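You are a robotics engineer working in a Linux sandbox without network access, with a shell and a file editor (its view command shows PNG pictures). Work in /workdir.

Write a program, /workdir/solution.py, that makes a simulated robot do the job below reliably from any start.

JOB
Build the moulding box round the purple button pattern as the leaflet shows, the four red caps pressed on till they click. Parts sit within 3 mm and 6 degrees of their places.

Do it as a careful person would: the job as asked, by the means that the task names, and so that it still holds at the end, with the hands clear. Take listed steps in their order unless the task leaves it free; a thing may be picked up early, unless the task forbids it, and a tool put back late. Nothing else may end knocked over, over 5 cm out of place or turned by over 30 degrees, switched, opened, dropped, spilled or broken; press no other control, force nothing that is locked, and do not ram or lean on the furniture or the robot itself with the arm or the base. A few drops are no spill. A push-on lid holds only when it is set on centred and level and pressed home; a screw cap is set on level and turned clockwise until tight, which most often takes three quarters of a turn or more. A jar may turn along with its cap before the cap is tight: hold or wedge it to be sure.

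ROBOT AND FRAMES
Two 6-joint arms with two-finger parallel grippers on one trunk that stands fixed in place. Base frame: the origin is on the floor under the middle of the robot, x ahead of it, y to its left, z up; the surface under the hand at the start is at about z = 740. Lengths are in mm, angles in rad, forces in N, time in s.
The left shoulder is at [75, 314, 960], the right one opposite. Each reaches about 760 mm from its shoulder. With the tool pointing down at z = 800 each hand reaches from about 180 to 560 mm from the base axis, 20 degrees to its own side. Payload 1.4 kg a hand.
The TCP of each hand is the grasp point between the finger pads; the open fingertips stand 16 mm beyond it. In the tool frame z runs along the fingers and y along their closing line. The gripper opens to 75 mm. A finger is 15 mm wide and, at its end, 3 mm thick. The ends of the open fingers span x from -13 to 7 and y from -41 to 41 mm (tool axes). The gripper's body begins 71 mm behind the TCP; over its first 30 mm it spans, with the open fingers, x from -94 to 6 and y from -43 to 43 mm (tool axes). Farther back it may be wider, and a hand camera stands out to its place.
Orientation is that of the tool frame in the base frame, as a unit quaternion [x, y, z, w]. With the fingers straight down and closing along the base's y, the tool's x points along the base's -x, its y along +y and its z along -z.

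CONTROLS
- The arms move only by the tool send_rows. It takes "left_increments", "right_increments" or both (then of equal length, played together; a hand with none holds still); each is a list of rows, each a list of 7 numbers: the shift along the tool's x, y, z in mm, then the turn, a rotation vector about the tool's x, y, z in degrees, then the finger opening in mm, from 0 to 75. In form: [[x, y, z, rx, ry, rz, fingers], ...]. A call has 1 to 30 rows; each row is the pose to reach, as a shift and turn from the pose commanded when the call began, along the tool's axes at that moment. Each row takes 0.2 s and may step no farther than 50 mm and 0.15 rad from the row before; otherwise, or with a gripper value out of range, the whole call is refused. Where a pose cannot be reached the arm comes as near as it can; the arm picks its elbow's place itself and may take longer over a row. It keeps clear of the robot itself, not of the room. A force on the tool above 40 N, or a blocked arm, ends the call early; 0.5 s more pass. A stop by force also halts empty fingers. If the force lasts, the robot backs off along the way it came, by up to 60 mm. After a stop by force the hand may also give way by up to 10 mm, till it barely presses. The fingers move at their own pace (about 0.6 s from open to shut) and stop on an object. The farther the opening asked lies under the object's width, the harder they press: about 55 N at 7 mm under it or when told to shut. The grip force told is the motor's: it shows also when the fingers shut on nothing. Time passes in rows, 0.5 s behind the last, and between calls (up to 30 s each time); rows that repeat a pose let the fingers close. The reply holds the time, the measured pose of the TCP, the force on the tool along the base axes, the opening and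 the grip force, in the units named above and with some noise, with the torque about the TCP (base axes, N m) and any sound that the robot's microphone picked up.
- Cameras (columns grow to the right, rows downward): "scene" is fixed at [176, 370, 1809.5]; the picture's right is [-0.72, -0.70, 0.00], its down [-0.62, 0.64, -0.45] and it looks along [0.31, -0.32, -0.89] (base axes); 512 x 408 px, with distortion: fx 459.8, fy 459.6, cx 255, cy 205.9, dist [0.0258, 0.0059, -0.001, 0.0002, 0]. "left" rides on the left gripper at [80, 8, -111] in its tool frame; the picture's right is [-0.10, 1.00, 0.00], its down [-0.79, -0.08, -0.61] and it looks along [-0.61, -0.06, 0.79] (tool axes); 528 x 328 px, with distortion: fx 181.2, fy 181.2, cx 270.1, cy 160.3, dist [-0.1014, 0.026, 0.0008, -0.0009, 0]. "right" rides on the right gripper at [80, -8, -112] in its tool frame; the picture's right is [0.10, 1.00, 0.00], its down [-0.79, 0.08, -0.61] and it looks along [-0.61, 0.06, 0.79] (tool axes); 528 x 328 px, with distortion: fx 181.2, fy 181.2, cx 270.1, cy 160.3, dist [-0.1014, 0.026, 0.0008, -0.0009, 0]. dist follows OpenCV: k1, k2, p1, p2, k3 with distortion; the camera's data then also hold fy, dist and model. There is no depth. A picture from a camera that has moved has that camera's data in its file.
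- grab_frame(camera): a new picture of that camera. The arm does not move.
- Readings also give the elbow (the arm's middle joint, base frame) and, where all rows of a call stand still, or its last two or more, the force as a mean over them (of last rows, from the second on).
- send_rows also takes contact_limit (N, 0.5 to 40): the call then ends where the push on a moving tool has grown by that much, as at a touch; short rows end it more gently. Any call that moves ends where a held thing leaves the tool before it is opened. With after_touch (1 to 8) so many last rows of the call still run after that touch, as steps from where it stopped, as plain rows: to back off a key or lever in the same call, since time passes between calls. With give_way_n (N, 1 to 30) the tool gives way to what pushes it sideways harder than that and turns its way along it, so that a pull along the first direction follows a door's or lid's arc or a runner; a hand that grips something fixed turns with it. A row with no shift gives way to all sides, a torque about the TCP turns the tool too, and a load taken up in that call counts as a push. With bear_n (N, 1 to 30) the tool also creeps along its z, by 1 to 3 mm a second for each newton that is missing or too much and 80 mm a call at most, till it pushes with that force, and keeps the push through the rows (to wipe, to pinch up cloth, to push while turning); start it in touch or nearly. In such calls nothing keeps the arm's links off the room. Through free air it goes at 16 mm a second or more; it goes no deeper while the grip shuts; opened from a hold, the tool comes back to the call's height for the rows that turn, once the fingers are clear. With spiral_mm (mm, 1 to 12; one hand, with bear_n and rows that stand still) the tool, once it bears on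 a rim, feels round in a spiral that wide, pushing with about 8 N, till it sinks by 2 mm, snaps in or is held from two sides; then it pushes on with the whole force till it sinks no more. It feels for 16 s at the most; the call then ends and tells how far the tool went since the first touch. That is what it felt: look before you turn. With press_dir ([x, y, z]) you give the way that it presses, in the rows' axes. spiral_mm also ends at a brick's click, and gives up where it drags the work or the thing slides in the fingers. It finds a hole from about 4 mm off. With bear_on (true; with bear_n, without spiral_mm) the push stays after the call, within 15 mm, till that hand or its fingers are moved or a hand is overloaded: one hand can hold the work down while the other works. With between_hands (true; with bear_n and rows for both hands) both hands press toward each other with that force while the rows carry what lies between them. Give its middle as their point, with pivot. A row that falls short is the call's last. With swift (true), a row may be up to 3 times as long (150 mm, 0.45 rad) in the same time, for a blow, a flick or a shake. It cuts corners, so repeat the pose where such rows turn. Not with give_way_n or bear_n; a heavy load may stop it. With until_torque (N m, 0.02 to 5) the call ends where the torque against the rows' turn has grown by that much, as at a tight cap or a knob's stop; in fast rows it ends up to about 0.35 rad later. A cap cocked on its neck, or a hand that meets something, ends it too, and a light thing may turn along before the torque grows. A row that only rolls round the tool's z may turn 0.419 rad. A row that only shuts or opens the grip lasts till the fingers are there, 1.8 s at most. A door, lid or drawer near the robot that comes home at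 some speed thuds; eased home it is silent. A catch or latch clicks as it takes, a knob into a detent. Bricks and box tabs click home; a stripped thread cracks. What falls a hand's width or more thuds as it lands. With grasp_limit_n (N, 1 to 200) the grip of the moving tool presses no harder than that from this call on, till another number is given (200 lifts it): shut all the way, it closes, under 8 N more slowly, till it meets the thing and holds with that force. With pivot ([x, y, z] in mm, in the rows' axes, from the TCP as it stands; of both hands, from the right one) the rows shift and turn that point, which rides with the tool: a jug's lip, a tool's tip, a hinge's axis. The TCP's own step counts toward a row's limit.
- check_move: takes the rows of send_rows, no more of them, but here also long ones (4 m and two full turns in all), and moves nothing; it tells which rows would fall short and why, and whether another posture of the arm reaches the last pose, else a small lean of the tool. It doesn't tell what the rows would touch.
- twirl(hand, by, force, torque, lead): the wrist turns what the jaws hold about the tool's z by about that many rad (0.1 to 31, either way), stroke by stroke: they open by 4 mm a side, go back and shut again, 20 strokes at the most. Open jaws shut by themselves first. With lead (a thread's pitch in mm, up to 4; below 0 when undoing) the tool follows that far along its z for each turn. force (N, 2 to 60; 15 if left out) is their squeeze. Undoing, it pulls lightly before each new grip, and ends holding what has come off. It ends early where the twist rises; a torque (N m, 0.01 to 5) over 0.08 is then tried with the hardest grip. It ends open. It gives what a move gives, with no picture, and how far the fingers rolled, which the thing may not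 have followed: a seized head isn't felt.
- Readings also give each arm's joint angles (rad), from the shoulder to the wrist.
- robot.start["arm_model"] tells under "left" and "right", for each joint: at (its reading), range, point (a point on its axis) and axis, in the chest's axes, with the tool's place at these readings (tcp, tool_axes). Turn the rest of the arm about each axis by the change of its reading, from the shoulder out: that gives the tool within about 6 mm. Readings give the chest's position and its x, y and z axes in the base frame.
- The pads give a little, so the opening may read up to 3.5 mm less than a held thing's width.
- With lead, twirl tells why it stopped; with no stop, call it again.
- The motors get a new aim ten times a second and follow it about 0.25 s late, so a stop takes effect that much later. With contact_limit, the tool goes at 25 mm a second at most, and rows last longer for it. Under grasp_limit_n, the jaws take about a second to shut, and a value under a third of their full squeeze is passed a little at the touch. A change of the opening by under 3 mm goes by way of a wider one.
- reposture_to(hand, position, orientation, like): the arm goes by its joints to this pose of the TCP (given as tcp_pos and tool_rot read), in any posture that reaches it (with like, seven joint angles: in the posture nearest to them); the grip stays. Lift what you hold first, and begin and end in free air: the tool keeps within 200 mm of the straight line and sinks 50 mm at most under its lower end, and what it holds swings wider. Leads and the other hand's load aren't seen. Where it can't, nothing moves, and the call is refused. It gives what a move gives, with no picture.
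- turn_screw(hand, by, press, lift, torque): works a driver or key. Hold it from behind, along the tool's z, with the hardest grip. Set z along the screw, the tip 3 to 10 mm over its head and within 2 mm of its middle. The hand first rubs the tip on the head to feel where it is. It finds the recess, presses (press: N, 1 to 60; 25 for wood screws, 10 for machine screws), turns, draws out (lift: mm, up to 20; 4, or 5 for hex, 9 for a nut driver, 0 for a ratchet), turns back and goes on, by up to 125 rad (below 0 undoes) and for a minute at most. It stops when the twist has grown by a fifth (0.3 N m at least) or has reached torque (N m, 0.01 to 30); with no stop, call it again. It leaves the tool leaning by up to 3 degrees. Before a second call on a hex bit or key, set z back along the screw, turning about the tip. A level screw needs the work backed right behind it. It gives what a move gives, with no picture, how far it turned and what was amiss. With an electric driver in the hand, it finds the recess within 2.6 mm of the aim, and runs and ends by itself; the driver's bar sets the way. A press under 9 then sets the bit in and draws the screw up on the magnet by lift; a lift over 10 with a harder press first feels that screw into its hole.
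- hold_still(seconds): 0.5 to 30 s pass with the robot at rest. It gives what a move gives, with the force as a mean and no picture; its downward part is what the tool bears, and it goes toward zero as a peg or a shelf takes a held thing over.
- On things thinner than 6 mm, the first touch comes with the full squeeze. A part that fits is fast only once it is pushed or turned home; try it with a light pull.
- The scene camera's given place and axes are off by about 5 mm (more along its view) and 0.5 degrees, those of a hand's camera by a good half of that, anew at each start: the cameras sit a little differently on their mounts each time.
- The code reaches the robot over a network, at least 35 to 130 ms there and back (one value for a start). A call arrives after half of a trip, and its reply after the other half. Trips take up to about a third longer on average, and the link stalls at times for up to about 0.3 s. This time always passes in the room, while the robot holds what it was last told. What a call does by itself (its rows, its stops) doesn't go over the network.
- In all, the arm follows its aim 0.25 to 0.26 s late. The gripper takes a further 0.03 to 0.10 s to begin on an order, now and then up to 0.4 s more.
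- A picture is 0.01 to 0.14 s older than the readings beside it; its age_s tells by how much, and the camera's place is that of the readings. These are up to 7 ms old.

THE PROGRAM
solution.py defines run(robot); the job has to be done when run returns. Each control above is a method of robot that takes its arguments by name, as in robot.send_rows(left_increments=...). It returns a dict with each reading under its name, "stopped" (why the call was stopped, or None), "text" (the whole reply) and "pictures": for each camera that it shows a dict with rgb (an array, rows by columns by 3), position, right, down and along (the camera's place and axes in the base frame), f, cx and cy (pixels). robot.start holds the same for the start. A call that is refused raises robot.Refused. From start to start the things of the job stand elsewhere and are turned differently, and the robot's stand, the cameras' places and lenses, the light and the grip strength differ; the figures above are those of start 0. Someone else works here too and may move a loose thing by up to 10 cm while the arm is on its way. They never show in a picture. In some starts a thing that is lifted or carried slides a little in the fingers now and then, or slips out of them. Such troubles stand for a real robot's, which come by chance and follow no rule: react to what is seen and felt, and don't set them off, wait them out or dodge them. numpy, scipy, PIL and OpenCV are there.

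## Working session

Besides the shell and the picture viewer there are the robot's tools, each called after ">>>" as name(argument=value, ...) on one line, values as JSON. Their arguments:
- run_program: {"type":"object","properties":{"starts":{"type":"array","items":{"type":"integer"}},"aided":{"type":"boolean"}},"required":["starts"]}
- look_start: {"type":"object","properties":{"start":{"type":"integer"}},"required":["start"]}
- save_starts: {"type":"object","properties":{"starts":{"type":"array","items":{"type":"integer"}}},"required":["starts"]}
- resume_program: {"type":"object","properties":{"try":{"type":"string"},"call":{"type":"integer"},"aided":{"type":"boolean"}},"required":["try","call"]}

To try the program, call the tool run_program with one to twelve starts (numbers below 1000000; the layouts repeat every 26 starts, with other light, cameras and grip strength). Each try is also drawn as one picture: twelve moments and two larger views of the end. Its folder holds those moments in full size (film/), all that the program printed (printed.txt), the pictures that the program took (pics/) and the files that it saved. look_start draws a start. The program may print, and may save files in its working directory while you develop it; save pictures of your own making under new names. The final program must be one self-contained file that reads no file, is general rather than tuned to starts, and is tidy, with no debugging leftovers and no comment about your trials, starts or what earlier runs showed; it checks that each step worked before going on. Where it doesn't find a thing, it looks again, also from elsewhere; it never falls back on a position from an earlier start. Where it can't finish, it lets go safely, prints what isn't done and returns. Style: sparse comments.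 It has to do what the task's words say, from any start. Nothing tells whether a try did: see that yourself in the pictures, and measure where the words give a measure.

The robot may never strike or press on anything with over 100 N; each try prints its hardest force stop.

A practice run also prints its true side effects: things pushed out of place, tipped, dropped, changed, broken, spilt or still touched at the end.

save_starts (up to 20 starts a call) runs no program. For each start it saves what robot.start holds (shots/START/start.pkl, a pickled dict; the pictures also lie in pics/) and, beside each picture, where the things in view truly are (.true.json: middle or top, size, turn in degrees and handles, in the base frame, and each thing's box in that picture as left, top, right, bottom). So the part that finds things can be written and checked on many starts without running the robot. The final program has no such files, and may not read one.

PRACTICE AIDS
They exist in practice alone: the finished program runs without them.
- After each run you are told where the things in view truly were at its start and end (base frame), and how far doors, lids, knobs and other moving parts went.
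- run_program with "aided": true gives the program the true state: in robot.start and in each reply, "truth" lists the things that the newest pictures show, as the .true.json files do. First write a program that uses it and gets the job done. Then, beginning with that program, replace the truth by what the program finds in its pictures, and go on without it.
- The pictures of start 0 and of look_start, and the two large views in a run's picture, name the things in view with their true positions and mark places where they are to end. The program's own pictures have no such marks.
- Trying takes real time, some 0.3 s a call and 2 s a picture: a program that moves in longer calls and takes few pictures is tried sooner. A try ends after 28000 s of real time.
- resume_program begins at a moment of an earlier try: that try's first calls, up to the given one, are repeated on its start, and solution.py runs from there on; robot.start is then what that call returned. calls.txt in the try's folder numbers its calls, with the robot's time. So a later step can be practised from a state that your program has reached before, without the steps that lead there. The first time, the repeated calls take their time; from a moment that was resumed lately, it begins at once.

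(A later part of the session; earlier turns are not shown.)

```bash
cd /workdir && wc -l src/* && cat w/build.sh && cat w/j1.py && cat src/1_geom.py src/2_shapes.py
```

```text
   202 src/1_geom.py
   169 src/2_shapes.py
   139 src/3_kit.py
   346 src/4_vision.py
   209 src/5_bench.py
   312 src/6_arm.py
   117 src/7_cell.py
   206 src/8_plan.py
   215 src/9_job.py
    50 src/x_log.py
  1965 total
cat src/[1-9]_*.py src/x_log.py $1 > solution.py; python3 -m py_compile solution.py && wc -l solution.py


@logged
def run(robot):
    import os

    job = Job(robot); job.orient(); job.survey()
    for k, (name, seat) in enumerate(STEPS):
        note('=====', k, name)
        try: checkpoint(job, k)
        except Exception as e: note('checkpoint failed', e)
        job.fill(name, seat)
import functools
import itertools
import math

import cv2
import numpy as np
from scipy.spatial import ConvexHull
from scipy.spatial.transform import Rotation

X, Y, Z = np.eye(3)
SIDES = ("left", "right")


# ---------------------------------------------------------------- frames

def norm(v):
    return float(np.linalg.norm(v))


def unit(v):
    v = np.asarray(v, float)
    return v / np.maximum(np.linalg.norm(v, axis=-1, keepdims=True), 1e-12)


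def rotation(vec):
    return cv2.Rodrigues(np.asarray(vec, float).reshape(3, 1))[0]


def rotvec(R):
    return Rotation.from_matrix(R).as_rotvec()


def turn(axis, degrees):
    return rotation(unit(axis) * math.radians(degrees))


def frame(p=(0, 0, 0), R=None):
    T = np.eye(4)
    T[:3, 3] = p
    if R is not None:
        T[:3, :3] = R
    return T


def inverse(T):
    return frame(-T[:3, :3].T @ T[:3, 3], T[:3, :3].T)


def apply(T, points):
    return np.asarray(points, float) @ T[:3, :3].T + T[:3, 3]


def shifted(T, offset):
    return frame(T[:3, 3] + offset, T[:3, :3])


def nudged(T, d):
    """T shifted by d[:3] and turned by d[3:] about its own origin, in the parent's axes."""
    return frame(T[:3, 3] + d[:3], rotation(d[3:]) @ T[:3, :3])


def gap(T, start):
    """The nudge that takes start to T."""
    return np.r_[T[:3, 3] - start[:3, 3], rotvec(T[:3, :3] @ start[:3, :3].T)]


def pivoted(about, d):
    """The motion that shifts a point by d[:3] and turns all else about it by d[3:]."""
    return frame(about + d[:3], rotation(d[3:])) @ frame(-np.asarray(about))


def spread_of(shift, degrees):
    """Covariance of a nudge from its standard deviations."""
    return np.diag(np.r_[np.ones(3) * shift, np.ones(3) * np.radians(degrees)] ** 2)


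def twice(R):
    return np.kron(np.eye(2), R)


def skew(v):
    return np.array([[0, -v[2], v[1]], [v[2], 0, -v[0]], [-v[1], v[0], 0.0]])


def angle(a, b):
    return math.degrees(math.acos(np.clip(unit(a) @ unit(b), -1, 1)))


def wrap(degrees):
    return (degrees + 180) % 360 - 180


def heading(v):
    return math.degrees(math.atan2(v[1], v[0]))


def swing(a, b):
    """The shortest rotation that takes direction a to direction b."""
    axis = np.cross(a, b)
    if norm(axis) < 1e-9:
        axis = np.cross(a, X if abs(unit(a)[0]) < 0.9 else Y)
    return turn(axis, angle(a, b))


def tool_down(azimuth, lean=0.0, roll=0.0):
    """Fingers down, spun by roll, then leant so that their tips point out along the azimuth."""
    return turn(Z, azimuth) @ turn(Y, -lean) @ turn(Z, roll) @ np.diag([-1.0, 1.0, -1.0])


# ---------------------------------------------------------------- kinematics

class Kinematics:
    """Closed-form model of one arm: yaw, three pitches, wrist yaw and roll."""

    JOINTS = [0, 1, 3, 4, 5, 6]
    STRAIGHT = np.array([0, math.pi / 2, 0, 0, math.pi / 2, 0])

    def __init__(self, model, chest):
        T, points, axes = np.eye(4), [], []
        for j, q in zip(self.JOINTS, self.STRAIGHT):
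            point, axis = np.add(model["point"][j], chest), unit(model["axis"][j])
            points.append(apply(T, point))
            axes.append(T[:3, :3] @ axis)
            R = rotation(axis * (q - model["at"][j]))
            T = T @ frame(point - R @ point, R)
        tcp = apply(T, np.add(model["tcp"], chest))
        self.low, self.high = np.array(model["range"])[self.JOINTS].T
        self.base = np.array([points[0][0], points[0][1], points[1][2]])
        self.offset = points[1][0] - points[0][0]
        self.upper = points[2][0] - points[1][0]
        fore = points[3] - points[2]
        self.fore, self.crook = math.hypot(fore[0], fore[2]), math.atan2(fore[2], fore[0])
        self.link = points[4][0] - points[3][0]
        self.hand = np.array([points[3][2] - tcp[2], 0, tcp[0] - points[4][0]])
        self.signs = np.sign([axes[0][2], axes[4][2], axes[5][0]])

    def chain(self, q):
        """The tool's pose, and a point on each joint's axis with that axis."""
        yaw = self.signs[0] * q[0]
        out, across = np.array([math.cos(yaw), math.sin(yaw), 0]), np.array([-math.sin(yaw), math.cos(yaw), 0])
        pitch = q[1] - math.pi / 2 + np.array([0, q[2] - self.crook, q[2] + q[3]])
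        links = np.cos(pitch)[:, None] * out - np.sin(pitch)[:, None] * Z
        shoulder = self.base + self.offset * out
        elbow, wrist, knuckle = shoulder + np.cumsum(links * [[self.upper], [self.fore], [self.link]], axis=0)
        up = math.sin(pitch[2]) * out + math.cos(pitch[2]) * Z
        side, roll = self.signs[1] * (q[4] - math.pi / 2), self.signs[2] * q[5]
        z = math.cos(side) * links[2] + math.sin(side) * across
        y = math.cos(side) * across - math.sin(side) * links[2]
        R = np.array([math.sin(roll) * y - math.cos(roll) * up, math.cos(roll) * y + math.sin(roll) * up, z]).T
        points = np.array([self.base, shoulder, elbow, wrist, knuckle, knuckle])
        axes = np.array([self.signs[0] * Z, across, across, across, self.signs[1] * up, self.signs[2] * z])
        return frame(knuckle + R @ self.hand, R), points, axes

    def pose(self, q):
        return self.chain(q)[0]

    def jacobian(self, q):
        T, points, axes = self.chain(q)
        return np.vstack([np.cross(axes, T[:3, 3] - points).T, axes.T])

    def solve(self, T, least_bend=0.0):
        """Joint angles for one pose or a stack of poses; the arm stretches toward one too far."""
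        R, x, z = T[..., :3, :3], T[..., :3, 0], T[..., :3, 2]
        knuckle = T[..., :3, 3] - R @ self.hand - self.base
        yaw = np.arctan2(knuckle[..., 1], knuckle[..., 0])
        out = np.stack([np.cos(yaw), np.sin(yaw), 0 * yaw], -1)
        across = np.stack([-np.sin(yaw), np.cos(yaw), 0 * yaw], -1)
        side = np.arcsin(np.clip((z * across).sum(-1), -1, 1))
        pitch = np.arctan2(-z[..., 2], (z * out).sum(-1))
        up = np.sin(pitch)[..., None] * out + np.cos(pitch)[..., None] * Z
        roll = np.arctan2((T[..., :3, 1] * up).sum(-1), -(x * up).sum(-1))
        r = np.hypot(knuckle[..., 0], knuckle[..., 1]) - self.offset - self.link * np.cos(pitch)
        drop = -knuckle[..., 2] - self.link * np.sin(pitch)
        cosine = (r * r + drop * drop - self.upper ** 2 - self.fore ** 2) / (2 * self.upper * self.fore)
        bend = np.arccos(np.clip(cosine, -1, math.cos(least_bend)))
        upper = np.arctan2(drop, r) - np.arctan2(self.fore * np.sin(bend), self.upper + self.fore * np.cos(bend))
        elbow = bend + self.crook
        return np.stack([self.signs[0] * yaw, upper + math.pi / 2, elbow, pitch - upper - elbow,
                         self.signs[1] * side + math.pi / 2, self.signs[2] * roll], -1)

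    def slack(self, q):
        """How far (rad) the posture is from the nearest joint limit or the stretched elbow."""
        room = np.minimum(q - self.low, self.high - q)
        room[..., 2] = np.minimum(room[..., 2], (q[..., 2] - self.crook) / 3)
        return room.min(-1)

    def loads(self, q):
        """Rough torques (N m) of the arm's own weight on its joints."""
        T, points, axes = self.chain(q)
        centres = np.vstack([(points[1:4] + points[2:5]) / 2, points[4] + 60 * T[:3, 2]])
        levers = (np.cross(centres - points[:, None], -Z) * axes[:, None]).sum(-1)
        return (levers * (np.arange(4) >= np.minimum(np.arange(6) - 1, 3)[:, None])) @ [0.012, 0.009, 0.004, 0.008]

    def refine(self, q, T):
        """Joint angles that agree both with rounded readings and with the pose read."""
        weight = np.array([10.0] * 3 + [1200.0] * 3)
        J = self.jacobian(q) * weight[:, None]
        return q + np.linalg.solve(J.T @ J + np.eye(6) / 0.0006 ** 2, J.T @ (gap(T, self.pose(q)) * weight))

    def joints_of(self, reply, side):
        T = frame(reply[side + "_tcp_pos"], Rotation.from_quat(reply[side + "_tool_rot"]).as_matrix())
        return self.refine(np.array(reply[side + "_joint angles"])[self.JOINTS], T)


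# ---------------------------------------------------------------- shapes

COLOURS = {
    "table": (158, 155, 149), "board": (170, 143, 115), "wood": (205, 165, 108), "plate": (235, 224, 206),
    "paper": (240, 229, 210), "post": (102, 101, 99), "steel": (145, 139, 130), "finger": (48, 46, 44),
    "red": (230, 72, 58), "green": (82, 160, 75), "yellow": (240, 200, 55), "blue": (95, 142, 188),
    "purple": (168, 124, 196), "grey": (120, 121, 121), "hole": (25, 25, 25),
}
STUFF = list(COLOURS)
PALETTE = np.array(list(COLOURS.values()), float)


class Solid:
    """The convex hull of some points. Only marked solids are matched against pictures."""

    def __init__(self, points, stuff, marked=True):
        hull = ConvexHull(points)
        points = np.asarray(points, float)
        same = np.abs(hull.equations[:, None] - hull.equations).max(-1) < 1e-5
        first, face = np.unique(same.argmax(1), return_inverse=True)
        self.planes = hull.equations[first]
        self.corners = points[hull.vertices]
        edges = [(*np.delete(hull.simplices[i], k), face[i], face[n])
                 for i, row in enumerate(hull.neighbors) for k, n in enumerate(row) if face[i] < face[n]]
        edges = np.array(edges)
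        self.ends, self.faces = points[edges[:, :2]], self.planes[edges[:, 2:]]
        self.stuff, self.marked = STUFF.index(stuff), marked
        self.centre = (self.corners.min(0) + self.corners.max(0)) / 2
        self.radius = np.linalg.norm(self.corners - self.centre, axis=1).max()

    def skin(self, spacing):
        """Points about evenly spread over the corners, edges and faces."""
        points = [self.corners]
        points += [np.linspace(a, b, math.ceil(norm(b - a) / spacing) + 1) for a, b in self.ends]
        grid = np.stack(np.meshgrid(*map(np.arange, self.corners.min(0), self.corners.max(0), [spacing] * 3)), -1)
        grid = grid.reshape(-1, 3)
        height = grid @ self.planes[:, :3].T + self.planes[:, 3]
        under = (height.max(1) < 0) & (height.max(1) > -spacing)
        points.append((grid - height.max(1)[:, None] * self.planes[height.argmax(1), :3])[under])
        points = np.vstack(points)
        return points[np.sort(np.unique(np.round(points / (0.7 * spacing)), axis=0, return_index=True)[1])]


def box(x, y, z, stuff, bevel=0.0, marked=True):
    corners = np.array(list(itertools.product(x, y, z)), float)
    inward = np.sign(corners.mean(0) - corners) * bevel
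    return Solid(np.vstack([corners + inward * (1 - axis) for axis in np.eye(3)]), stuff, marked)


def lathe(profile, stuff, at=(0, 0, 0), facets=24, marked=True):
    a = np.arange(facets) * 2 * math.pi / facets
    grow = 1 + (1 - math.cos(math.pi / facets)) * 2 / 3
    rings = [np.c_[r * grow * np.cos(a), r * grow * np.sin(a), z + 0 * a] for r, z in profile]
    return Solid(np.vstack(rings) + at, stuff, marked)


class Shape:
    """A rigid union of convex solids."""

    def __init__(self, solids):
        self.solids = solids
        self.centres = np.array([s.centre for s in solids])
        self.radii = np.array([s.radius for s in solids])
        self.stuffs = np.array([s.stuff for s in solids])
        self.corners = np.vstack([s.corners for s in solids])
        marked = [s for s in solids if s.marked]
        self.ends = np.vstack([s.ends for s in marked] + [np.zeros((0, 2, 3))])
        self.faces = np.vstack([s.faces for s in marked] + [np.zeros((0, 2, 4))])
        self.owner = np.repeat([i for i, s in enumerate(solids) if s.marked], [len(s.ends) for s in marked]).astype(int)

    def cast(self, origin, rays):
        """Distance, solid and surface normal of each unit ray's first hit."""
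        depth, which, normal = np.full(len(rays), np.inf), np.zeros(len(rays), int), np.zeros((len(rays), 3))
        offset = self.centres - origin
        along = rays @ offset.T
        near = ((offset ** 2).sum(1) - along ** 2 < self.radii ** 2) & (along > -self.radii)
        for k in np.flatnonzero(near.any(0)):
            rows, planes = np.flatnonzero(near[:, k]), self.solids[k].planes
            slope = rays[rows] @ planes[:, :3].T
            slope[np.abs(slope) < 1e-9] = 1e-9
            t = -(planes[:, :3] @ origin + planes[:, 3]) / slope
            entries = np.where(slope < 0, t, -np.inf)
            entry = entries.max(1)
            hit = (entry < np.where(slope > 0, t, np.inf).min(1)) & (entry > 0) & (entry < depth[rows])
            rows = rows[hit]
            depth[rows], which[rows], normal[rows] = entry[hit], k, planes[entries[hit].argmax(1), :3]
        return depth, which, normal

    def outline(self, eye):
        """Edges that are silhouettes or sharp creases from this point of view."""
        front = self.faces[:, :, :3] @ eye + self.faces[:, :, 3] > 0
        sharp = (self.faces[:, 0, :3] * self.faces[:, 1, :3]).sum(1) < 0.5
        keep = (front[:, 0] != front[:, 1]) | (front[:, 0] & sharp)
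        return self.ends[keep], self.owner[keep]

    def clearance(self, points, reach):
        """A lower bound on each point's distance from the shape; negative inside, reach at most."""
        result = np.full(len(points), float(reach))
        apart = (points ** 2).sum(1)[:, None] - 2 * points @ self.centres.T + (self.centres ** 2).sum(1)
        near = apart < (self.radii + reach) ** 2
        for k in np.flatnonzero(near.any(0)):
            rows, planes = np.flatnonzero(near[:, k]), self.solids[k].planes
            result[rows] = np.minimum(result[rows], (points[rows] @ planes[:, :3].T + planes[:, 3]).max(1))
        return result


class Body:
    def __init__(self, shape, pose=np.eye(4), marked=False):
        self.shape, self.pose, self.marked = shape, pose, marked

    def moved(self, motion):
        return Body(self.shape, motion @ self.pose, self.marked)


class Ground:
    """A height map of the bench, in 1 mm cells."""

    CORNER, SIZE = np.array([-400, -640]), (780, 1240)
    MARGINS = (0, 2, 4, 7, 12, 22)

    def __init__(self, bodies, under=None):
        self.height = np.full(self.SIZE, TABLE, np.float32) if under is None else under.height.copy()
        for body in bodies:
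            for solid in body.shape.solids:
                self.stamp(solid, body.pose)

    def stamp(self, solid, pose):
        corners = apply(pose, solid.corners)[:, :2] - self.CORNER
        low = np.clip(np.floor(corners.min(0)), 0, self.SIZE).astype(int)
        high = np.clip(np.ceil(corners.max(0)) + 1, 0, self.SIZE).astype(int)
        x, y = np.arange(low[0], high[0])[:, None] + self.CORNER[0], np.arange(low[1], high[1]) + self.CORNER[1]
        top, bottom = np.full(high - low, np.inf), np.full(high - low, -np.inf)
        for a, b, c, d in solid.planes @ inverse(pose):
            c = c if abs(c) > 1e-6 else 1e-6
            level = (0.01 - a * x - b * y - d) / c
            top, bottom = (np.minimum(top, level), bottom) if c > 0 else (top, np.maximum(bottom, level))
        cells = self.height[low[0]:high[0], low[1]:high[1]]
        np.maximum(cells, np.where(top >= bottom, top, TABLE), out=cells)

    def grown(self):
        maps = [self.height]
        for step in np.diff(self.MARGINS):
            maps.append(cv2.dilate(maps[-1], cv2.getStructuringElement(cv2.MORPH_ELLIPSE, (2 * step + 1,) * 2)))
        return np.stack(maps, -1).reshape(-1, len(maps))

    def shrunk(self):
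        return cv2.erode(self.height, np.ones((3, 3))).ravel()

    def cells(self, points):
        ij = np.clip((points[..., :2] - self.CORNER + 0.5).astype(int), 0, np.subtract(self.SIZE, 1))
        return ij[..., 0] * self.SIZE[1] + ij[..., 1]

    def clearance(self, points):
        """How far each point is from what stands on the bench, 24 mm at most."""
        above = points[..., 2:].astype(np.float32) - self.grown[self.cells(points)]
        return np.minimum(above, np.float32(self.MARGINS) * 1.05 + 0.9).max(-1)

    def lift(self, points):
        """How far each set of points must rise, or may sink, to rest on the bench."""
        return (self.shrunk[self.cells(points)] - points[..., 2]).max(-1)


def placed(poses, points):
    """The points as each of a stack of poses puts them."""
    return points @ np.swapaxes(poses[..., :3, :3], -1, -2) + poses[..., None, :3, 3]
```

```bash
cd /workdir && cat src/3_kit.py src/4_vision.py
```

```text
# ---------------------------------------------------------------- the kit
# All places are in the base's frame: its middle at board level, x toward the leaflet, y toward the wall racks.

BENCH_LEVEL, TABLE, PLATE, POCKET, POST, STUD, WALL, NOTCH = 748.5, -8.5, 20.0, 15.3, 68.0, 6.5, 47.5, 40.7
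POSTS = [(52, 68), (52, -68), (-52, 68), (-52, -68)]
PEGS = [(0, 54), (0, -54)]
RACKS, RACK_Y = {"short wall": (-90, -30), "notched wall": (30, 90)}, 245
RELIEF = [[(-29, -11), (-29, 11), (-9, 0)]] + [[(x, -11), (x, 11), (x + 7, 11), (x + 7, -11)] for x in (8, 20)]
PINCH = np.array([0, 0, 9.0])
QUARTERS = list(itertools.product((-1, 1), (-1, 1)))


def board_shape():
    solids = [box((-199.6, 329.1), (-369.3, 369.3), (TABLE, 0), "board"),
              box((-230, 700), (-800, 800), (-40, TABLE), "table", marked=False),
              box((27.1, 62.9), (-217.9, -182.1), (0, 25.9), "wood"),
              Solid([(x + d, y, z) for x, z in ((132.2, 6.2), (283.1, 268.4)) for y in (-209.7, 209.7) for d in (0, 2)],
                    "paper")]
    for s, t in QUARTERS:
        solids.append(box((s * 85.9, s * 95.4), (t * 75.8, t * 110.4), (0, 7.85), "wood"))
        solids.append(box((s * 60.8, s * 95.4), (t * 100.8, t * 110.4), (0, 7.85), "wood"))
    for name, half in (("short wall", 34.8), ("notched wall", 49.9)):
        for x, s in itertools.product(RACKS[name], (-1, 1)):
            solids.append(box((x + s * 3.7, x + s * 11.3), (RACK_Y - half, RACK_Y + half), (0, 11.8), "wood"))
    return Shape(solids)


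def base_shape():
    def peg(x, y, z):
        return lathe([(3, z), (3, z + STUD - 1.5), (1.8, z + STUD)], "steel", (x, y, 0), 8, marked=False)

    long, wide, half, slot = 99.87, 84.85, 11.87, 3.5
    solids = [box((-wide, wide), (-long, long), (0, POCKET), "plate")] + [peg(x, y, PLATE) for x, y in PEGS]
    for s in (-1, 1):
        solids.append(box((s * 27.8, s * wide), (-long, long), (0, PLATE), "plate"))
        solids.append(box((-wide, wide), (s * 40.8, s * long), (0, PLATE), "plate"))
    for x, y in POSTS:
        solids.append(peg(x, y, POST))
        for along_x, along_y in (((-4.9, half),) * 2, ((slot, half), (-half, half)), ((-half, half), (slot, half)),
                                 ((-half, -slot),) * 2):
            solids.append(box(x + np.sign(x) * np.array(along_x), y + np.sign(y) * np.array(along_y),
                              (PLATE, POST), "post"))
    return Shape(solids)


def finger_solids(width):
    slices = [(15.3, 3.0, -6, -0.2), (-8.8, 7.0, -28.3, 0.7), (-50, 24, -60, 2.2), (-62, 27, -94, 2.2)]
    return [Solid([(x, s * (width / 2 + y), z) for z, outer, back, inner in slices[i:i + 2]
                   for x in (5.7, back) for y in (inner, outer)], "finger", marked=i < 2)
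            for i in range(3) for s in (-1, 1)]


PALM = box((-94, 8), (-50, 50), (-170, -62), "finger", marked=False)
HAND_CAMERA = [box((66, 102), (-24, 24), (-134, -96), "finger", 8, False),
               box((8, 80), (-12, 12), (-165, -112), "finger", 4, False)]


@functools.lru_cache(None)
def hand_shape(half_millimetres):
    return Shape(finger_solids(half_millimetres / 2) + [PALM])


@functools.lru_cache(None)
def hand_points(width):
    """Points on the hand, with the room that each should keep."""
    spacings = [4, 4, 9, 9, 18, 18, 25, 12, 20]
    points = np.vstack([s.skin(d) for s, d in zip(finger_solids(width) + [PALM] + HAND_CAMERA, spacings)])
    return points, np.interp(-points[:, 2], [0, 60], [1.0, 5.0])


class Kind:
    """A sort of part. Its frame stands in the middle of its foot, with x along its length.

    grips: (centre, closing axis, width, cost). rock: how far (degrees) the jaws may be aslant when they take it.
    entry: the height from which it is let into its seat. lets: (height, roll, pitch, cost) at which it may be let go.
    """

    def __init__(self, name, solids, middle, spins, rests, grips, rock, entry, lets):
        self.name, self.shape, self.middle = name, Shape(solids), np.array([0, 0, middle])
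        self.grips, self.rock, self.entry = grips, rock, entry
        self.colour = STUFF[solids[0].stuff]
        self.radius = np.linalg.norm(self.shape.corners - self.middle, axis=1).max()
        self.points = np.vstack([s.skin(min(6, self.radius / 4)) for s in solids if s.marked])
        self.round = spins > 2
        self.spins = np.array([frame(R=turn(Z, a)) for a in np.arange(spins) * 360 / spins])
        self.rests = [np.eye(3)] + [turn(axis, degrees) for axis, degrees in rests]
        self.lets = np.unique(np.vstack([np.array([(0, 0, 0, 0)] + lets) * [1, s, s, 1] for s in (-1, 1)]), axis=0)

    def grasps(self):
        """Tool poses in the part's frame, with the width and the cost of each."""
        rows = []
        for (centre, axis, width, cost), lean in itertools.product(self.grips, range(-180, 180, 6)):
            for y in (axis, -axis):
                z = -Z if y[2] == 0 else Y
                pose = frame(centre, turn(y, lean) @ np.array([np.cross(y, z), y, z]).T) @ frame(-PINCH)
                points, room = hand_points(round(width + 6))
                if (self.shape.clearance(apply(pose, points), 8) > room).all():
                    rows.append((pose, width, cost))
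        return tuple(map(np.array, zip(*rows)))


def kit():
    over, side = (X, 180), (X, 90)
    relief = [Solid([(x, y, z) for x, y in ring for z in (16, 18)], "purple", False) for ring in RELIEF]
    thick, wall_lets = (-2.87, 2.87), [(8, 0, 0, 0.6), (16, 0, 0, 1), (16, 2, 0, 1.6), (30, 3.5, 0, 3), (38, 7, 0, 5)]
    pitches = [(0, 0, 5, 1), (0, 0, 10, 3)]
    kinds = [
        Kind("pattern", [box((-39.95, 39.95), (-26.95, 26.95), (0, 16), "purple", 0.7)] + relief, 8, 1, [over, side, (X, -90)],
             [((x, 0, z), Y, 54, abs(x) / 30 + (z > 14) * 0.3) for x in (-24, -12, 0, 12, 24) for z in (14, 16)],
             10, PLATE - POCKET, [(0, 4, 0, 0.7), (0, 8, 0, 2), (0, 12, 0, 4)]),
        Kind("cone", [lathe([(7.87, 0), (7.87, 12.6), (5.04, 19.8)], "green")], 10, 36, [side, over],
             [((0, 0, z), Y, 16, cost) for z, cost in ((8, 0.5), (11, 0), (13, 0.3), (15, 1), (17, 2))],
             12, STUD, pitches + [(2.5, 0, 0, 1), (2.5, 0, 5, 2)]),
        Kind("notched wall", [box((-62.5, 62.5), thick, (0, NOTCH), "blue", 0.6)]
             + [box((s * 15.9, s * 62.5), thick, (0, WALL), "blue", 0.6) for s in (-1, 1)], 23, 2, [side, over],
             [((x, 0, z), Y, 6, abs(x) / 40 + (z > 30) * 0.2) for x in (-24, -12, 0, 12, 24) for z in (29, 36)]
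             + [((x, 0, z), X, 46.5, 1 + (z - 50) / 2) for x in (-39.25, 39.25) for z in (50, 51.5)],
             18, POST - PLATE, wall_lets),
        Kind("short wall", [box((-46.4, 46.4), thick, (0, WALL), "blue", 0.7)], 23.7, 2, [side, (Y, 90)],
             [((x, 0, z), Y, 6, abs(x) / 40 + (z - 36) / 20) for x in (-30, -20, -10, 0, 10, 20, 30) for z in (36, 43)],
             18, POST - PLATE, wall_lets),
        Kind("cap", [lathe([(13.8, 0), (13.8, 12.9), (12.8, 13.9)], "red")], 7, 36, [over, side],
             [((0, 0, z), Y, 28, cost) for z, cost in ((3, 1), (7, 0.6), (11, 0), (12.5, 0.4))], 12, STUD, pitches),
        Kind("bridge", [box((-66.2, 66.2), (-15, 15), (4, 20.4), "grey")]
             + [box((s * 57.1, s * 66.2), (-15, 15), (0, 20.4), "grey") for s in (-1, 1)]
             + [lathe([(6.8, 3.9), (6.8, 20.5)], "hole", facets=16)], 12, 2, [side, over],
             [((x, 0, z), Y, 30, abs(x) / 30 + (z - 14) / 10) for x in (-30, -15, 0, 15, 30) for z in (14, 18)],
             24, WALL - NOTCH, [(0, 5, 0, 1), (0, 10, 0, 3)]),
        Kind("pin", [lathe([(3.95, 0), (5.75, 3), (5.75, 51)], "yellow", facets=16),
                     lathe([(5.75, 50.5), (12.7, 58.2), (12.7, 70.8), (12, 71.5)], "yellow")], 52, 36, [side, over],
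             [((0, 0, z), Y, 26, cost) for z, cost in ((66, 0), (68, 0.3))], 12, 45, [(10, 0, 0, 0.5), (20, 0, 0, 1)]),
    ]
    return {kind.name: kind for kind in kinds}


BOARD, BASE, KINDS = board_shape(), base_shape(), kit()


# ---------------------------------------------------------------- pictures

CHROMA_TESTS = {
    "red": lambda warm, tint: (tint > 0.5) & (warm > 1.1),
    "green": lambda warm, tint: (tint < -0.45) & (warm < 0.75),
    "yellow": lambda warm, tint: (warm - 3 * tint > 1.6) & (warm > 0.75) & (tint < 0.05),
    "blue": lambda warm, tint: (warm < -0.12) & (tint < 0.25) & (tint > -0.4),
    "purple": lambda warm, tint: (tint > 0.3) & (warm < 0.5),
    "grey": lambda warm, tint: (np.abs(warm - 0.06) < 0.25) & (np.abs(tint) < 0.2),
    "board": lambda warm, tint: (np.abs(warm - 0.7) < 0.3) & (np.abs(tint) < 0.2),
}
WIDE, NARROW = (12, 10, 8, 6, 5), (5, 4, 3, 2.5, 2)
RNG = np.random.default_rng(0)


def features(rgb):
    """Log brightness and two chroma channels."""
    rgb = np.asarray(rgb, np.float32)
    r, g, b = rgb[..., 0], rgb[..., 1], rgb[..., 2]
    total = r + g + b + 36
    return np.stack([np.log(total), 6 * (r - g) / total, 6 * (b - (r + g) / 2) / total], -1)


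def sample(image, uv):
    grid = np.asarray(uv, np.float32).reshape(len(uv), -1, 2)
    values = cv2.remap(image, grid, None, cv2.INTER_LINEAR, borderMode=cv2.BORDER_REPLICATE)
    return values.reshape(uv.shape[:-1] + image.shape[2:])


class Picture:
    """One camera frame. Its pose has x to the right, y down and z along the view."""

    def __init__(self, data, balance=(1, 1, 1)):
        self.raw = np.asarray(data["rgb"], np.float32)
        self.rebalance(balance)
        self.size = np.array(self.raw.shape[1::-1])
        self.focal = np.array([data["f"], data.get("fy", data["f"])], float)
        self.centre = np.array([data["cx"], data["cy"]], float)
        self.dist = np.array(data.get("dist", np.zeros(5)), float)
        axes = Rotation.from_matrix(np.array([data["right"], data["down"], data["along"]]).T).as_matrix()
        self.read = frame(data["position"], axes)
        self.pose, self.robot = self.read.copy(), []

    def rebalance(self, balance):
        self.rgb = self.raw * np.float32(balance)
        self.features = features(self.rgb)
        chroma = cv2.GaussianBlur(self.features, (0, 0), 0.6)[..., 1:]
        self.warm, self.tint = chroma @ np.float32([0.53, -0.85]), chroma @ np.float32([0.85, 0.53])

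    def coloured(self, colour):
        """1 where the picture has that colour, else 0."""
        return np.float32(CHROMA_TESTS[colour](self.warm, self.tint))

    def grid(self, step):
        u, v = (np.arange(0, n, step) + (step - 1) / 2 for n in self.size)
        return np.stack(np.meshgrid(u, v), -1)

    def stuff(self, bodies, step=4):
        """What the model shows at each pixel; -1 for nothing."""
        uv = self.grid(step)
        _, body, stuff, _ = cast(self.pose[:3, 3], self.rays(uv.reshape(-1, 2)), bodies)
        coarse = np.where(body < 0, -1, stuff).reshape(uv.shape[:2])
        return coarse.repeat(step, 0).repeat(step, 1)[:self.size[1], :self.size[0]]

    def bend(self, xy):
        k1, k2, p1, p2, k3 = self.dist
        x, y = xy[..., 0], xy[..., 1]
        r2 = x * x + y * y
        radial = 1 + r2 * (k1 + r2 * (k2 + r2 * k3))
        return np.stack([x * radial + 2 * p1 * x * y + p2 * (r2 + 2 * x * x),
                         y * radial + 2 * p2 * x * y + p1 * (r2 + 2 * y * y)], -1)

    def pixels(self, points):
        local = apply(inverse(self.pose), points)
        xy = np.clip(local[..., :2] / np.maximum(local[..., 2:], 1.0), -3, 3)
        return np.where(local[..., 2:] > 15, self.bend(xy) * self.focal + self.centre, -1e4)

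    def slopes(self, points):
        """Change of each point's pixel with its position."""
        return np.stack([self.pixels(points + 0.05 * a) - self.pixels(points - 0.05 * a) for a in np.eye(3)], -1) * 10

    def rays(self, uv):
        goal = np.clip((np.asarray(uv, float) - self.centre) / self.focal, -1.8, 1.8)
        xy = goal.copy()
        for _ in range(9):
            xy += (goal - self.bend(xy)) * 0.9
        return unit(np.concatenate([xy, np.ones_like(xy[..., :1])], -1)) @ self.pose[:3, :3].T

    def inside(self, uv, margin=3):
        return ((uv > margin) & (uv < self.size - 1 - margin)).all(-1)

    def on_level(self, uv, z):
        rays, eye = self.rays(uv), self.pose[:3, 3]
        return eye + rays * ((z - eye[2]) / np.minimum(rays[..., 2], -1e-3))[..., None]


def cast(eye, rays, bodies):
    """Distance, body, stuff and normal of each ray's first hit; body -1 where there is none."""
    n = len(rays)
    depth, body, stuff, normal = np.full(n, np.inf), np.full(n, -1), np.zeros(n, int), np.tile(Z, (n, 1))
    for i, b in enumerate(bodies):
        R = b.pose[:3, :3]
        d, which, facing = b.shape.cast((eye - b.pose[:3, 3]) @ R, rays @ R)
        hit = d < depth
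        depth[hit], body[hit], stuff[hit], normal[hit] = d[hit], i, b.shape.stuffs[which[hit]], facing[hit] @ R.T
    return depth, body, stuff, normal


class Edges:
    """Points on the model's visible edges, with the colour step that the picture should show there."""

    def __init__(self, picture, bodies, spacing=3.0):
        eye = picture.pose[:3, 3]
        ends, body, solid, pitch = [], [], [], []
        for i, b in enumerate(bodies):
            if b.marked:
                lines, owner = b.shape.outline(apply(inverse(b.pose), eye))
                ends.append(apply(b.pose, lines))
                body.append(np.full(len(lines), i))
                solid.append(owner)
                pitch.append(np.clip(b.shape.radii[owner] / 50, 0.6, 2.5) * spacing)
        ends, body, solid, pitch = (np.concatenate(a) for a in (ends, body, solid, pitch))
        line, share = self.spread(picture, ends, pitch)
        points = ends[line, 0] + (ends[line, 1] - ends[line, 0]) * share[:, None]
        uv = picture.pixels(points)
        keep = picture.inside(uv) & (np.linalg.norm(points - eye, axis=1) > 50)
        keep[keep] = cast(eye, unit(points[keep] - eye), bodies)[0] > np.linalg.norm(points[keep] - eye, axis=1) - 0.6
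        line, self.points, self.uv = line[keep], points[keep], uv[keep]
        self.body, self.solid = body[line], solid[line]
        self.slopes = picture.slopes(self.points)
        self.tangent = unit(np.einsum("nij,nj->ni", self.slopes, ends[line, 1] - ends[line, 0]))
        self.normal = self.tangent[:, ::-1] * [1, -1]
        self.describe(picture, bodies)

    @staticmethod
    def spread(picture, ends, pitch):
        """Shares along the lines that lie about evenly spaced in the picture."""
        cuts = np.ceil(np.linalg.norm(ends[:, 1] - ends[:, 0], axis=1) / 25).astype(int)
        line = np.repeat(np.arange(len(ends)), cuts)
        start = (np.arange(len(line)) - np.repeat(np.cumsum(cuts) - cuts, cuts)) / cuts[line]
        a, b = (picture.pixels(ends[line, 0] + (ends[line, 1] - ends[line, 0]) * s[:, None])
                for s in (start, start + 1 / cuts[line]))
        shown = picture.inside(a, -60) & picture.inside(b, -60)
        length = np.where(shown, np.linalg.norm(b - a, axis=1) / pitch[line], 0)
        total = np.cumsum(length)
        marks = np.arange(0.5, total[-1], 1.0) if len(total) else np.zeros(0)
        piece = np.searchsorted(total, marks)
        return line[piece], start[piece] + (1 - (total[piece] - marks) / length[piece]) / cuts[line[piece]]

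    def describe(self, picture, bodies):
        probes = self.uv[:, None] + self.normal[:, None] * np.array([-0.5, 0.5, -1.8, 1.8])[:, None]
        _, body, stuff, normal = cast(picture.pose[:3, 3], picture.rays(probes.reshape(-1, 2)), bodies)
        shade = np.where(stuff == STUFF.index("paper"), 1, 0.58 + 0.42 * np.clip(normal[:, 2], -0.4, 1))
        look = features(PALETTE[stuff] * shade[:, None]).reshape(-1, 4, 3)
        body, stuff = body.reshape(-1, 4), stuff.reshape(-1, 4)
        self.step = look[:, 1] - look[:, 0]
        self.contrast = np.linalg.norm(self.step, axis=1)
        plain = np.linalg.norm(look[:, 2:] - look[:, :2], axis=2).max(1) < 0.5 * self.contrast
        on_hand = (stuff[:, :2] == STUFF.index("finger")).all(1)
        certain = (body[:, :2] >= 0).all(1) | (np.linalg.norm(self.step[:, 1:], axis=1) > 0.8)
        self.select(plain & (self.contrast > 0.25) & certain & ~on_hand)

    def select(self, keep):
        for name, value in list(vars(self).items()):
            setattr(self, name, value[keep])

    def motion(self, about):
        """Change of each pixel as the point is nudged about a centre: n x 2 x 6."""
        arm = self.points - about
        return np.concatenate([self.slopes, np.cross(arm[:, None], self.slopes)], -1)

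    def across(self, picture, offsets):
        """The picture's colours along each normal."""
        line = self.uv[:, None] + self.normal[:, None] * offsets[:, None]
        return sum(sample(picture.rgb, line + t * self.tangent[:, None]) for t in (-0.7, 0, 0.7)) / 3

    def support(self, picture):
        """The share of the points that lie on some edge of the picture; glossy faces take on any colour."""
        if len(self.uv) < 12:
            return 0.0
        look = features(self.across(picture, np.arange(-2.5, 2.6, 0.5)))
        rise = np.linalg.norm(look[:, 4:] - look[:, :-4], axis=2)
        return float(np.mean(rise[:, 1:-1].max(1) > np.maximum(rise[:, [0, -1]].max(1), 0.12)))

    def find(self, picture, reach):
        """Offsets along the normals to the picture's edges, and whether there is one."""
        s = np.arange(-reach - 2.5, reach + 2.6, 0.5)
        rgb = self.across(picture, s)
        look = features(rgb)
        rise = (look[:, 4:] - look[:, :-4]) @ (self.step / self.contrast[:, None] ** 2)[:, :, None]
        rise = rise[:, 3:-3, 0]
        score = np.minimum(rise, 0.6 + 0.1 * rise) * np.exp(-0.5 * (s[5:-5] / (1.2 * reach)) ** 2)
        rows, k = np.arange(len(rgb)), score.argmax(1)
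        found = rise[rows, k] > 0.22
        window = rgb[rows[:, None], k[:, None] + np.arange(11)]
        change = window[:, 8:10].mean(1) - window[:, 1:3].mean(1)
        change -= 0.5 * change.mean(1, keepdims=True)
        slope = np.einsum("nkc,nc->nk", window[:, 2:] - window[:, :-2], unit(change))
        slope = np.maximum(slope - 0.35 * slope[:, 2:7].max(1, keepdims=True), 0) + 1e-9
        bloom = 0.35 * np.clip(look[rows, k + 9, 0] - look[rows, k + 1, 0], -1.6, 1.6)
        return s[k + 5] + slope @ np.arange(-2, 2.1, 0.5) / slope.sum(1) + bloom, found


def search(picture, edges, about, spread, blurs, hidden, tries=400):
    """The nudge of the edges, within the given covariance, that lays them best on the picture."""
    some = RNG.permutation(len(edges.uv))[:320]
    arm, normal = (edges.points[some] - about).astype(np.float32), edges.normal[some].astype(np.float32)
    step = (edges.step[some] / edges.contrast[some, None] ** 2).astype(np.float32)
    root, view = np.linalg.cholesky(spread + 1e-12 * np.eye(6)), picture.pose[:3, :3]
    draws = RNG.normal(size=(3 * tries, 6))
    draws[0] = 0
    for blur in blurs:
        image = cv2.GaussianBlur(picture.features, (0, 0), blur * 0.7)
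        image[hidden] = np.nan
        nudges = draws @ root.T
        R = (view.T @ Rotation.from_rotvec(nudges[:, 3:]).as_matrix()).astype(np.float32)
        t = ((about + nudges[:, :3] - picture.pose[:3, 3]) @ view).astype(np.float32)
        local = arm @ R.transpose(0, 2, 1) + t[:, None]
        uv = picture.bend(local[..., :2] / np.maximum(local[..., 2:], 10)) * np.float32(picture.focal)
        uv += np.float32(picture.centre)
        rise = ((sample(image, uv + normal * blur) - sample(image, uv - normal * blur)) * step).sum(-1)
        rise = np.where(picture.inside(uv, 1) & np.isfinite(rise), np.clip(rise, -0.2, 0.7), 0.12)
        score = rise.mean(1) - 0.002 * (draws ** 2).sum(1)
        elite = draws[np.argsort(-score)[:tries // 20]]
        jitter = np.cov(elite.T) * 0.5 + 0.002 * np.eye(6)
        parents = elite[(RNG.random(tries) ** 2 * len(elite)).astype(int)]
        draws = np.vstack([elite[:5], parents + RNG.multivariate_normal(np.zeros(6), jitter, tries)])
    return root @ elite[0]


def robust_step(design, offsets, found, information, pull, scale, noise=0.8):
    """Robust least squares with a prior that pulls the step toward pull."""
    step = np.zeros(design.shape[1])
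    for width in (2 * scale, 1.4 * scale, scale, scale):
        weight = found / (1 + ((offsets - design @ step) / width) ** 2) ** 2 / noise ** 2
        total = design.T @ (design * weight[:, None]) + information
        step = np.linalg.solve(total, design.T @ (weight * offsets) + information @ pull)
    return step, total, offsets - design @ step


class Fit:
    """The motion that lays bodies' edges on pictures. Each view is (picture, moving bodies, still bodies)."""

    def __init__(self, views, about, spread, reaches=(3, 2), searches=()):
        self.views, self.about, self.nudge, self.spread = views, about, np.zeros(6), spread
        self.quality, self.count = 0.0, 0
        for k, blurs in enumerate(searches):
            picture = views[-1][0]
            edges = self.edges(*views[-1], 4)
            if len(edges.uv) >= 12:
                hidden = cv2.dilate(np.uint8(picture.stuff(picture.robot) >= 0), np.ones((7, 7))) > 0
                self.advance(search(picture, edges, about + self.nudge[:3], spread / 8 ** k, blurs, hidden))
        for reach in reaches:
            rows = [self.rows(view, reach) for view in views]
            design, offsets, found = (np.concatenate(column) for column in zip(*rows))
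            if len(offsets) < 8:
                return
            step, total, rest = robust_step(design, offsets, found, np.linalg.inv(spread), -self.nudge, 0.4 * reach)
            self.advance(step)
            self.spread, self.count = np.linalg.inv(total), len(offsets)
            self.quality = float(np.mean(found & (np.abs(rest) < 1)))

    @property
    def motion(self):
        return pivoted(self.about, self.nudge)

    def support(self):
        return self.edges(*self.views[-1], 2).support(self.views[-1][0])

    def advance(self, step):
        self.nudge = np.r_[self.nudge[:3] + step[:3], rotvec(rotation(step[3:]) @ rotation(self.nudge[3:]))]

    def edges(self, picture, moving, still, spacing):
        return Edges(picture, [body.moved(self.motion) for body in moving] + still, spacing)

    def rows(self, view, reach):
        edges = self.edges(*view, 3 if len(view[1]) > 1 else 2)
        if not len(edges.uv):
            return np.zeros((0, 6)), np.zeros(0), np.zeros(0, bool)
        design = np.einsum("ni,nij->nj", edges.normal, edges.motion(self.about + self.nudge[:3]))
        return design, *edges.find(view[0], reach)


def relief_evidence(picture, pose):
    """How much better the pattern's relief shows at this pose than turned end for end."""
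    ends = np.array([(a, b) for ring in RELIEF for a, b in zip(ring, ring[1:] + ring[:1]) if math.dist(a, b) > 10], float)
    lines = ends[:, :1] + (ends[:, 1:] - ends[:, :1]) * np.linspace(0.15, 0.85, 9)[:, None]
    offsets, normals = np.linspace(-2.5, 2.5, 9), unit(ends[:, 1] - ends[:, 0])[:, ::-1] * [1, -1]
    flat = lines[:, :, None] + normals[:, None, None] * offsets[:, None]
    contrasts, shown, eye = [], True, picture.pose[:3, 3]
    for sign in (1, -1):
        points = apply(pose, np.concatenate([sign * flat, 17 + 0 * flat[..., :1]], -1))
        middles = points[:, :, 4].reshape(-1, 3)
        clear = np.isinf(cast(eye, unit(middles - eye), picture.robot)[0]) & picture.inside(picture.pixels(middles))
        shown &= clear.reshape(len(ends), -1).mean(1) > 0.7
        light = np.median(sample(picture.features, picture.pixels(points))[..., 0], axis=1)
        contrasts.append(np.sqrt(np.ptp(light - np.outer(light @ offsets, offsets) / (2 * offsets @ offsets), axis=1)))
    return (contrasts[0] - contrasts[1])[shown].sum()


class Patch:
    """The piece of a picture round a place, as evidence for or against a part's silhouette there."""

    CELLS = 72

    def __init__(self, picture, kind, place, others):
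        self.picture, self.kind = picture, kind
        eye, middle = picture.pose[:3, 3], picture.pixels(place)
        half = min(np.linalg.norm(picture.slopes(place), 2) * (1.3 * kind.radius + 14), 260)
        self.corner, self.step = middle - half, 2 * half / self.CELLS
        uv = self.corner + self.step * np.stack(np.meshgrid(*[np.arange(self.CELLS)] * 2), -1)
        rays = picture.rays(uv.reshape(-1, 2))
        depth, body, stuff, _ = cast(eye, rays, others + picture.robot)
        height = eye[2] + rays[:, 2] * np.minimum(depth, 1e4)
        hidden = (depth < norm(place - eye)) & (height > max(place[2] - kind.middle[2] + 2, 2))
        stuff = np.where(body < 0, -1, stuff).reshape(uv.shape[:2])
        vote = 2 * sample(picture.coloured(kind.colour), uv) - 1
        alike = [kind.colour, "paper"] + (["post", "steel", "plate", "finger", "table"] if kind.colour == "grey" else [])
        doubtful = cv2.dilate(np.uint8(np.isin(stuff, [STUFF.index(s) for s in alike])), np.ones((3, 3))) > 0
        vote[doubtful] = np.minimum(vote[doubtful], 0)
        table = stuff == STUFF.index("table")
        if kind.colour == "grey" and table.any():
            light = sample(picture.features, uv)[..., 0]
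            vote[table] += np.clip((np.median(light[table]) - light[table] - 0.08) * 4, -0.3, 0.3)
        vote[(hidden.reshape(vote.shape) & (vote < 0)) | ~picture.inside(uv, 0)] = 0
        self.vote = np.float32(vote)

    def silhouettes(self, poses):
        outlines = [np.int32(16 * np.clip((self.picture.pixels(placed(poses, s.corners)) - self.corner) / self.step,
                                          -500, 500)) for s in self.kind.shape.solids if s.marked]
        for hulls in zip(*outlines):
            canvas = np.zeros(self.vote.shape, np.uint8)
            for hull in hulls:
                cv2.fillConvexPoly(canvas, cv2.convexHull(hull), 1, cv2.LINE_8, 4)
            yield canvas

    def scores(self, poses):
        return np.array([np.vdot(self.vote, canvas) for canvas in self.silhouettes(poses)])

    def tally(self, pose):
        """Shares of the silhouette that speak for the part and against it."""
        votes = self.vote[next(self.silhouettes(pose[None])) > 0]
        return np.array([np.maximum(votes, 0).sum(), np.maximum(-votes, 0).sum()]) / max(len(votes), 1)
```

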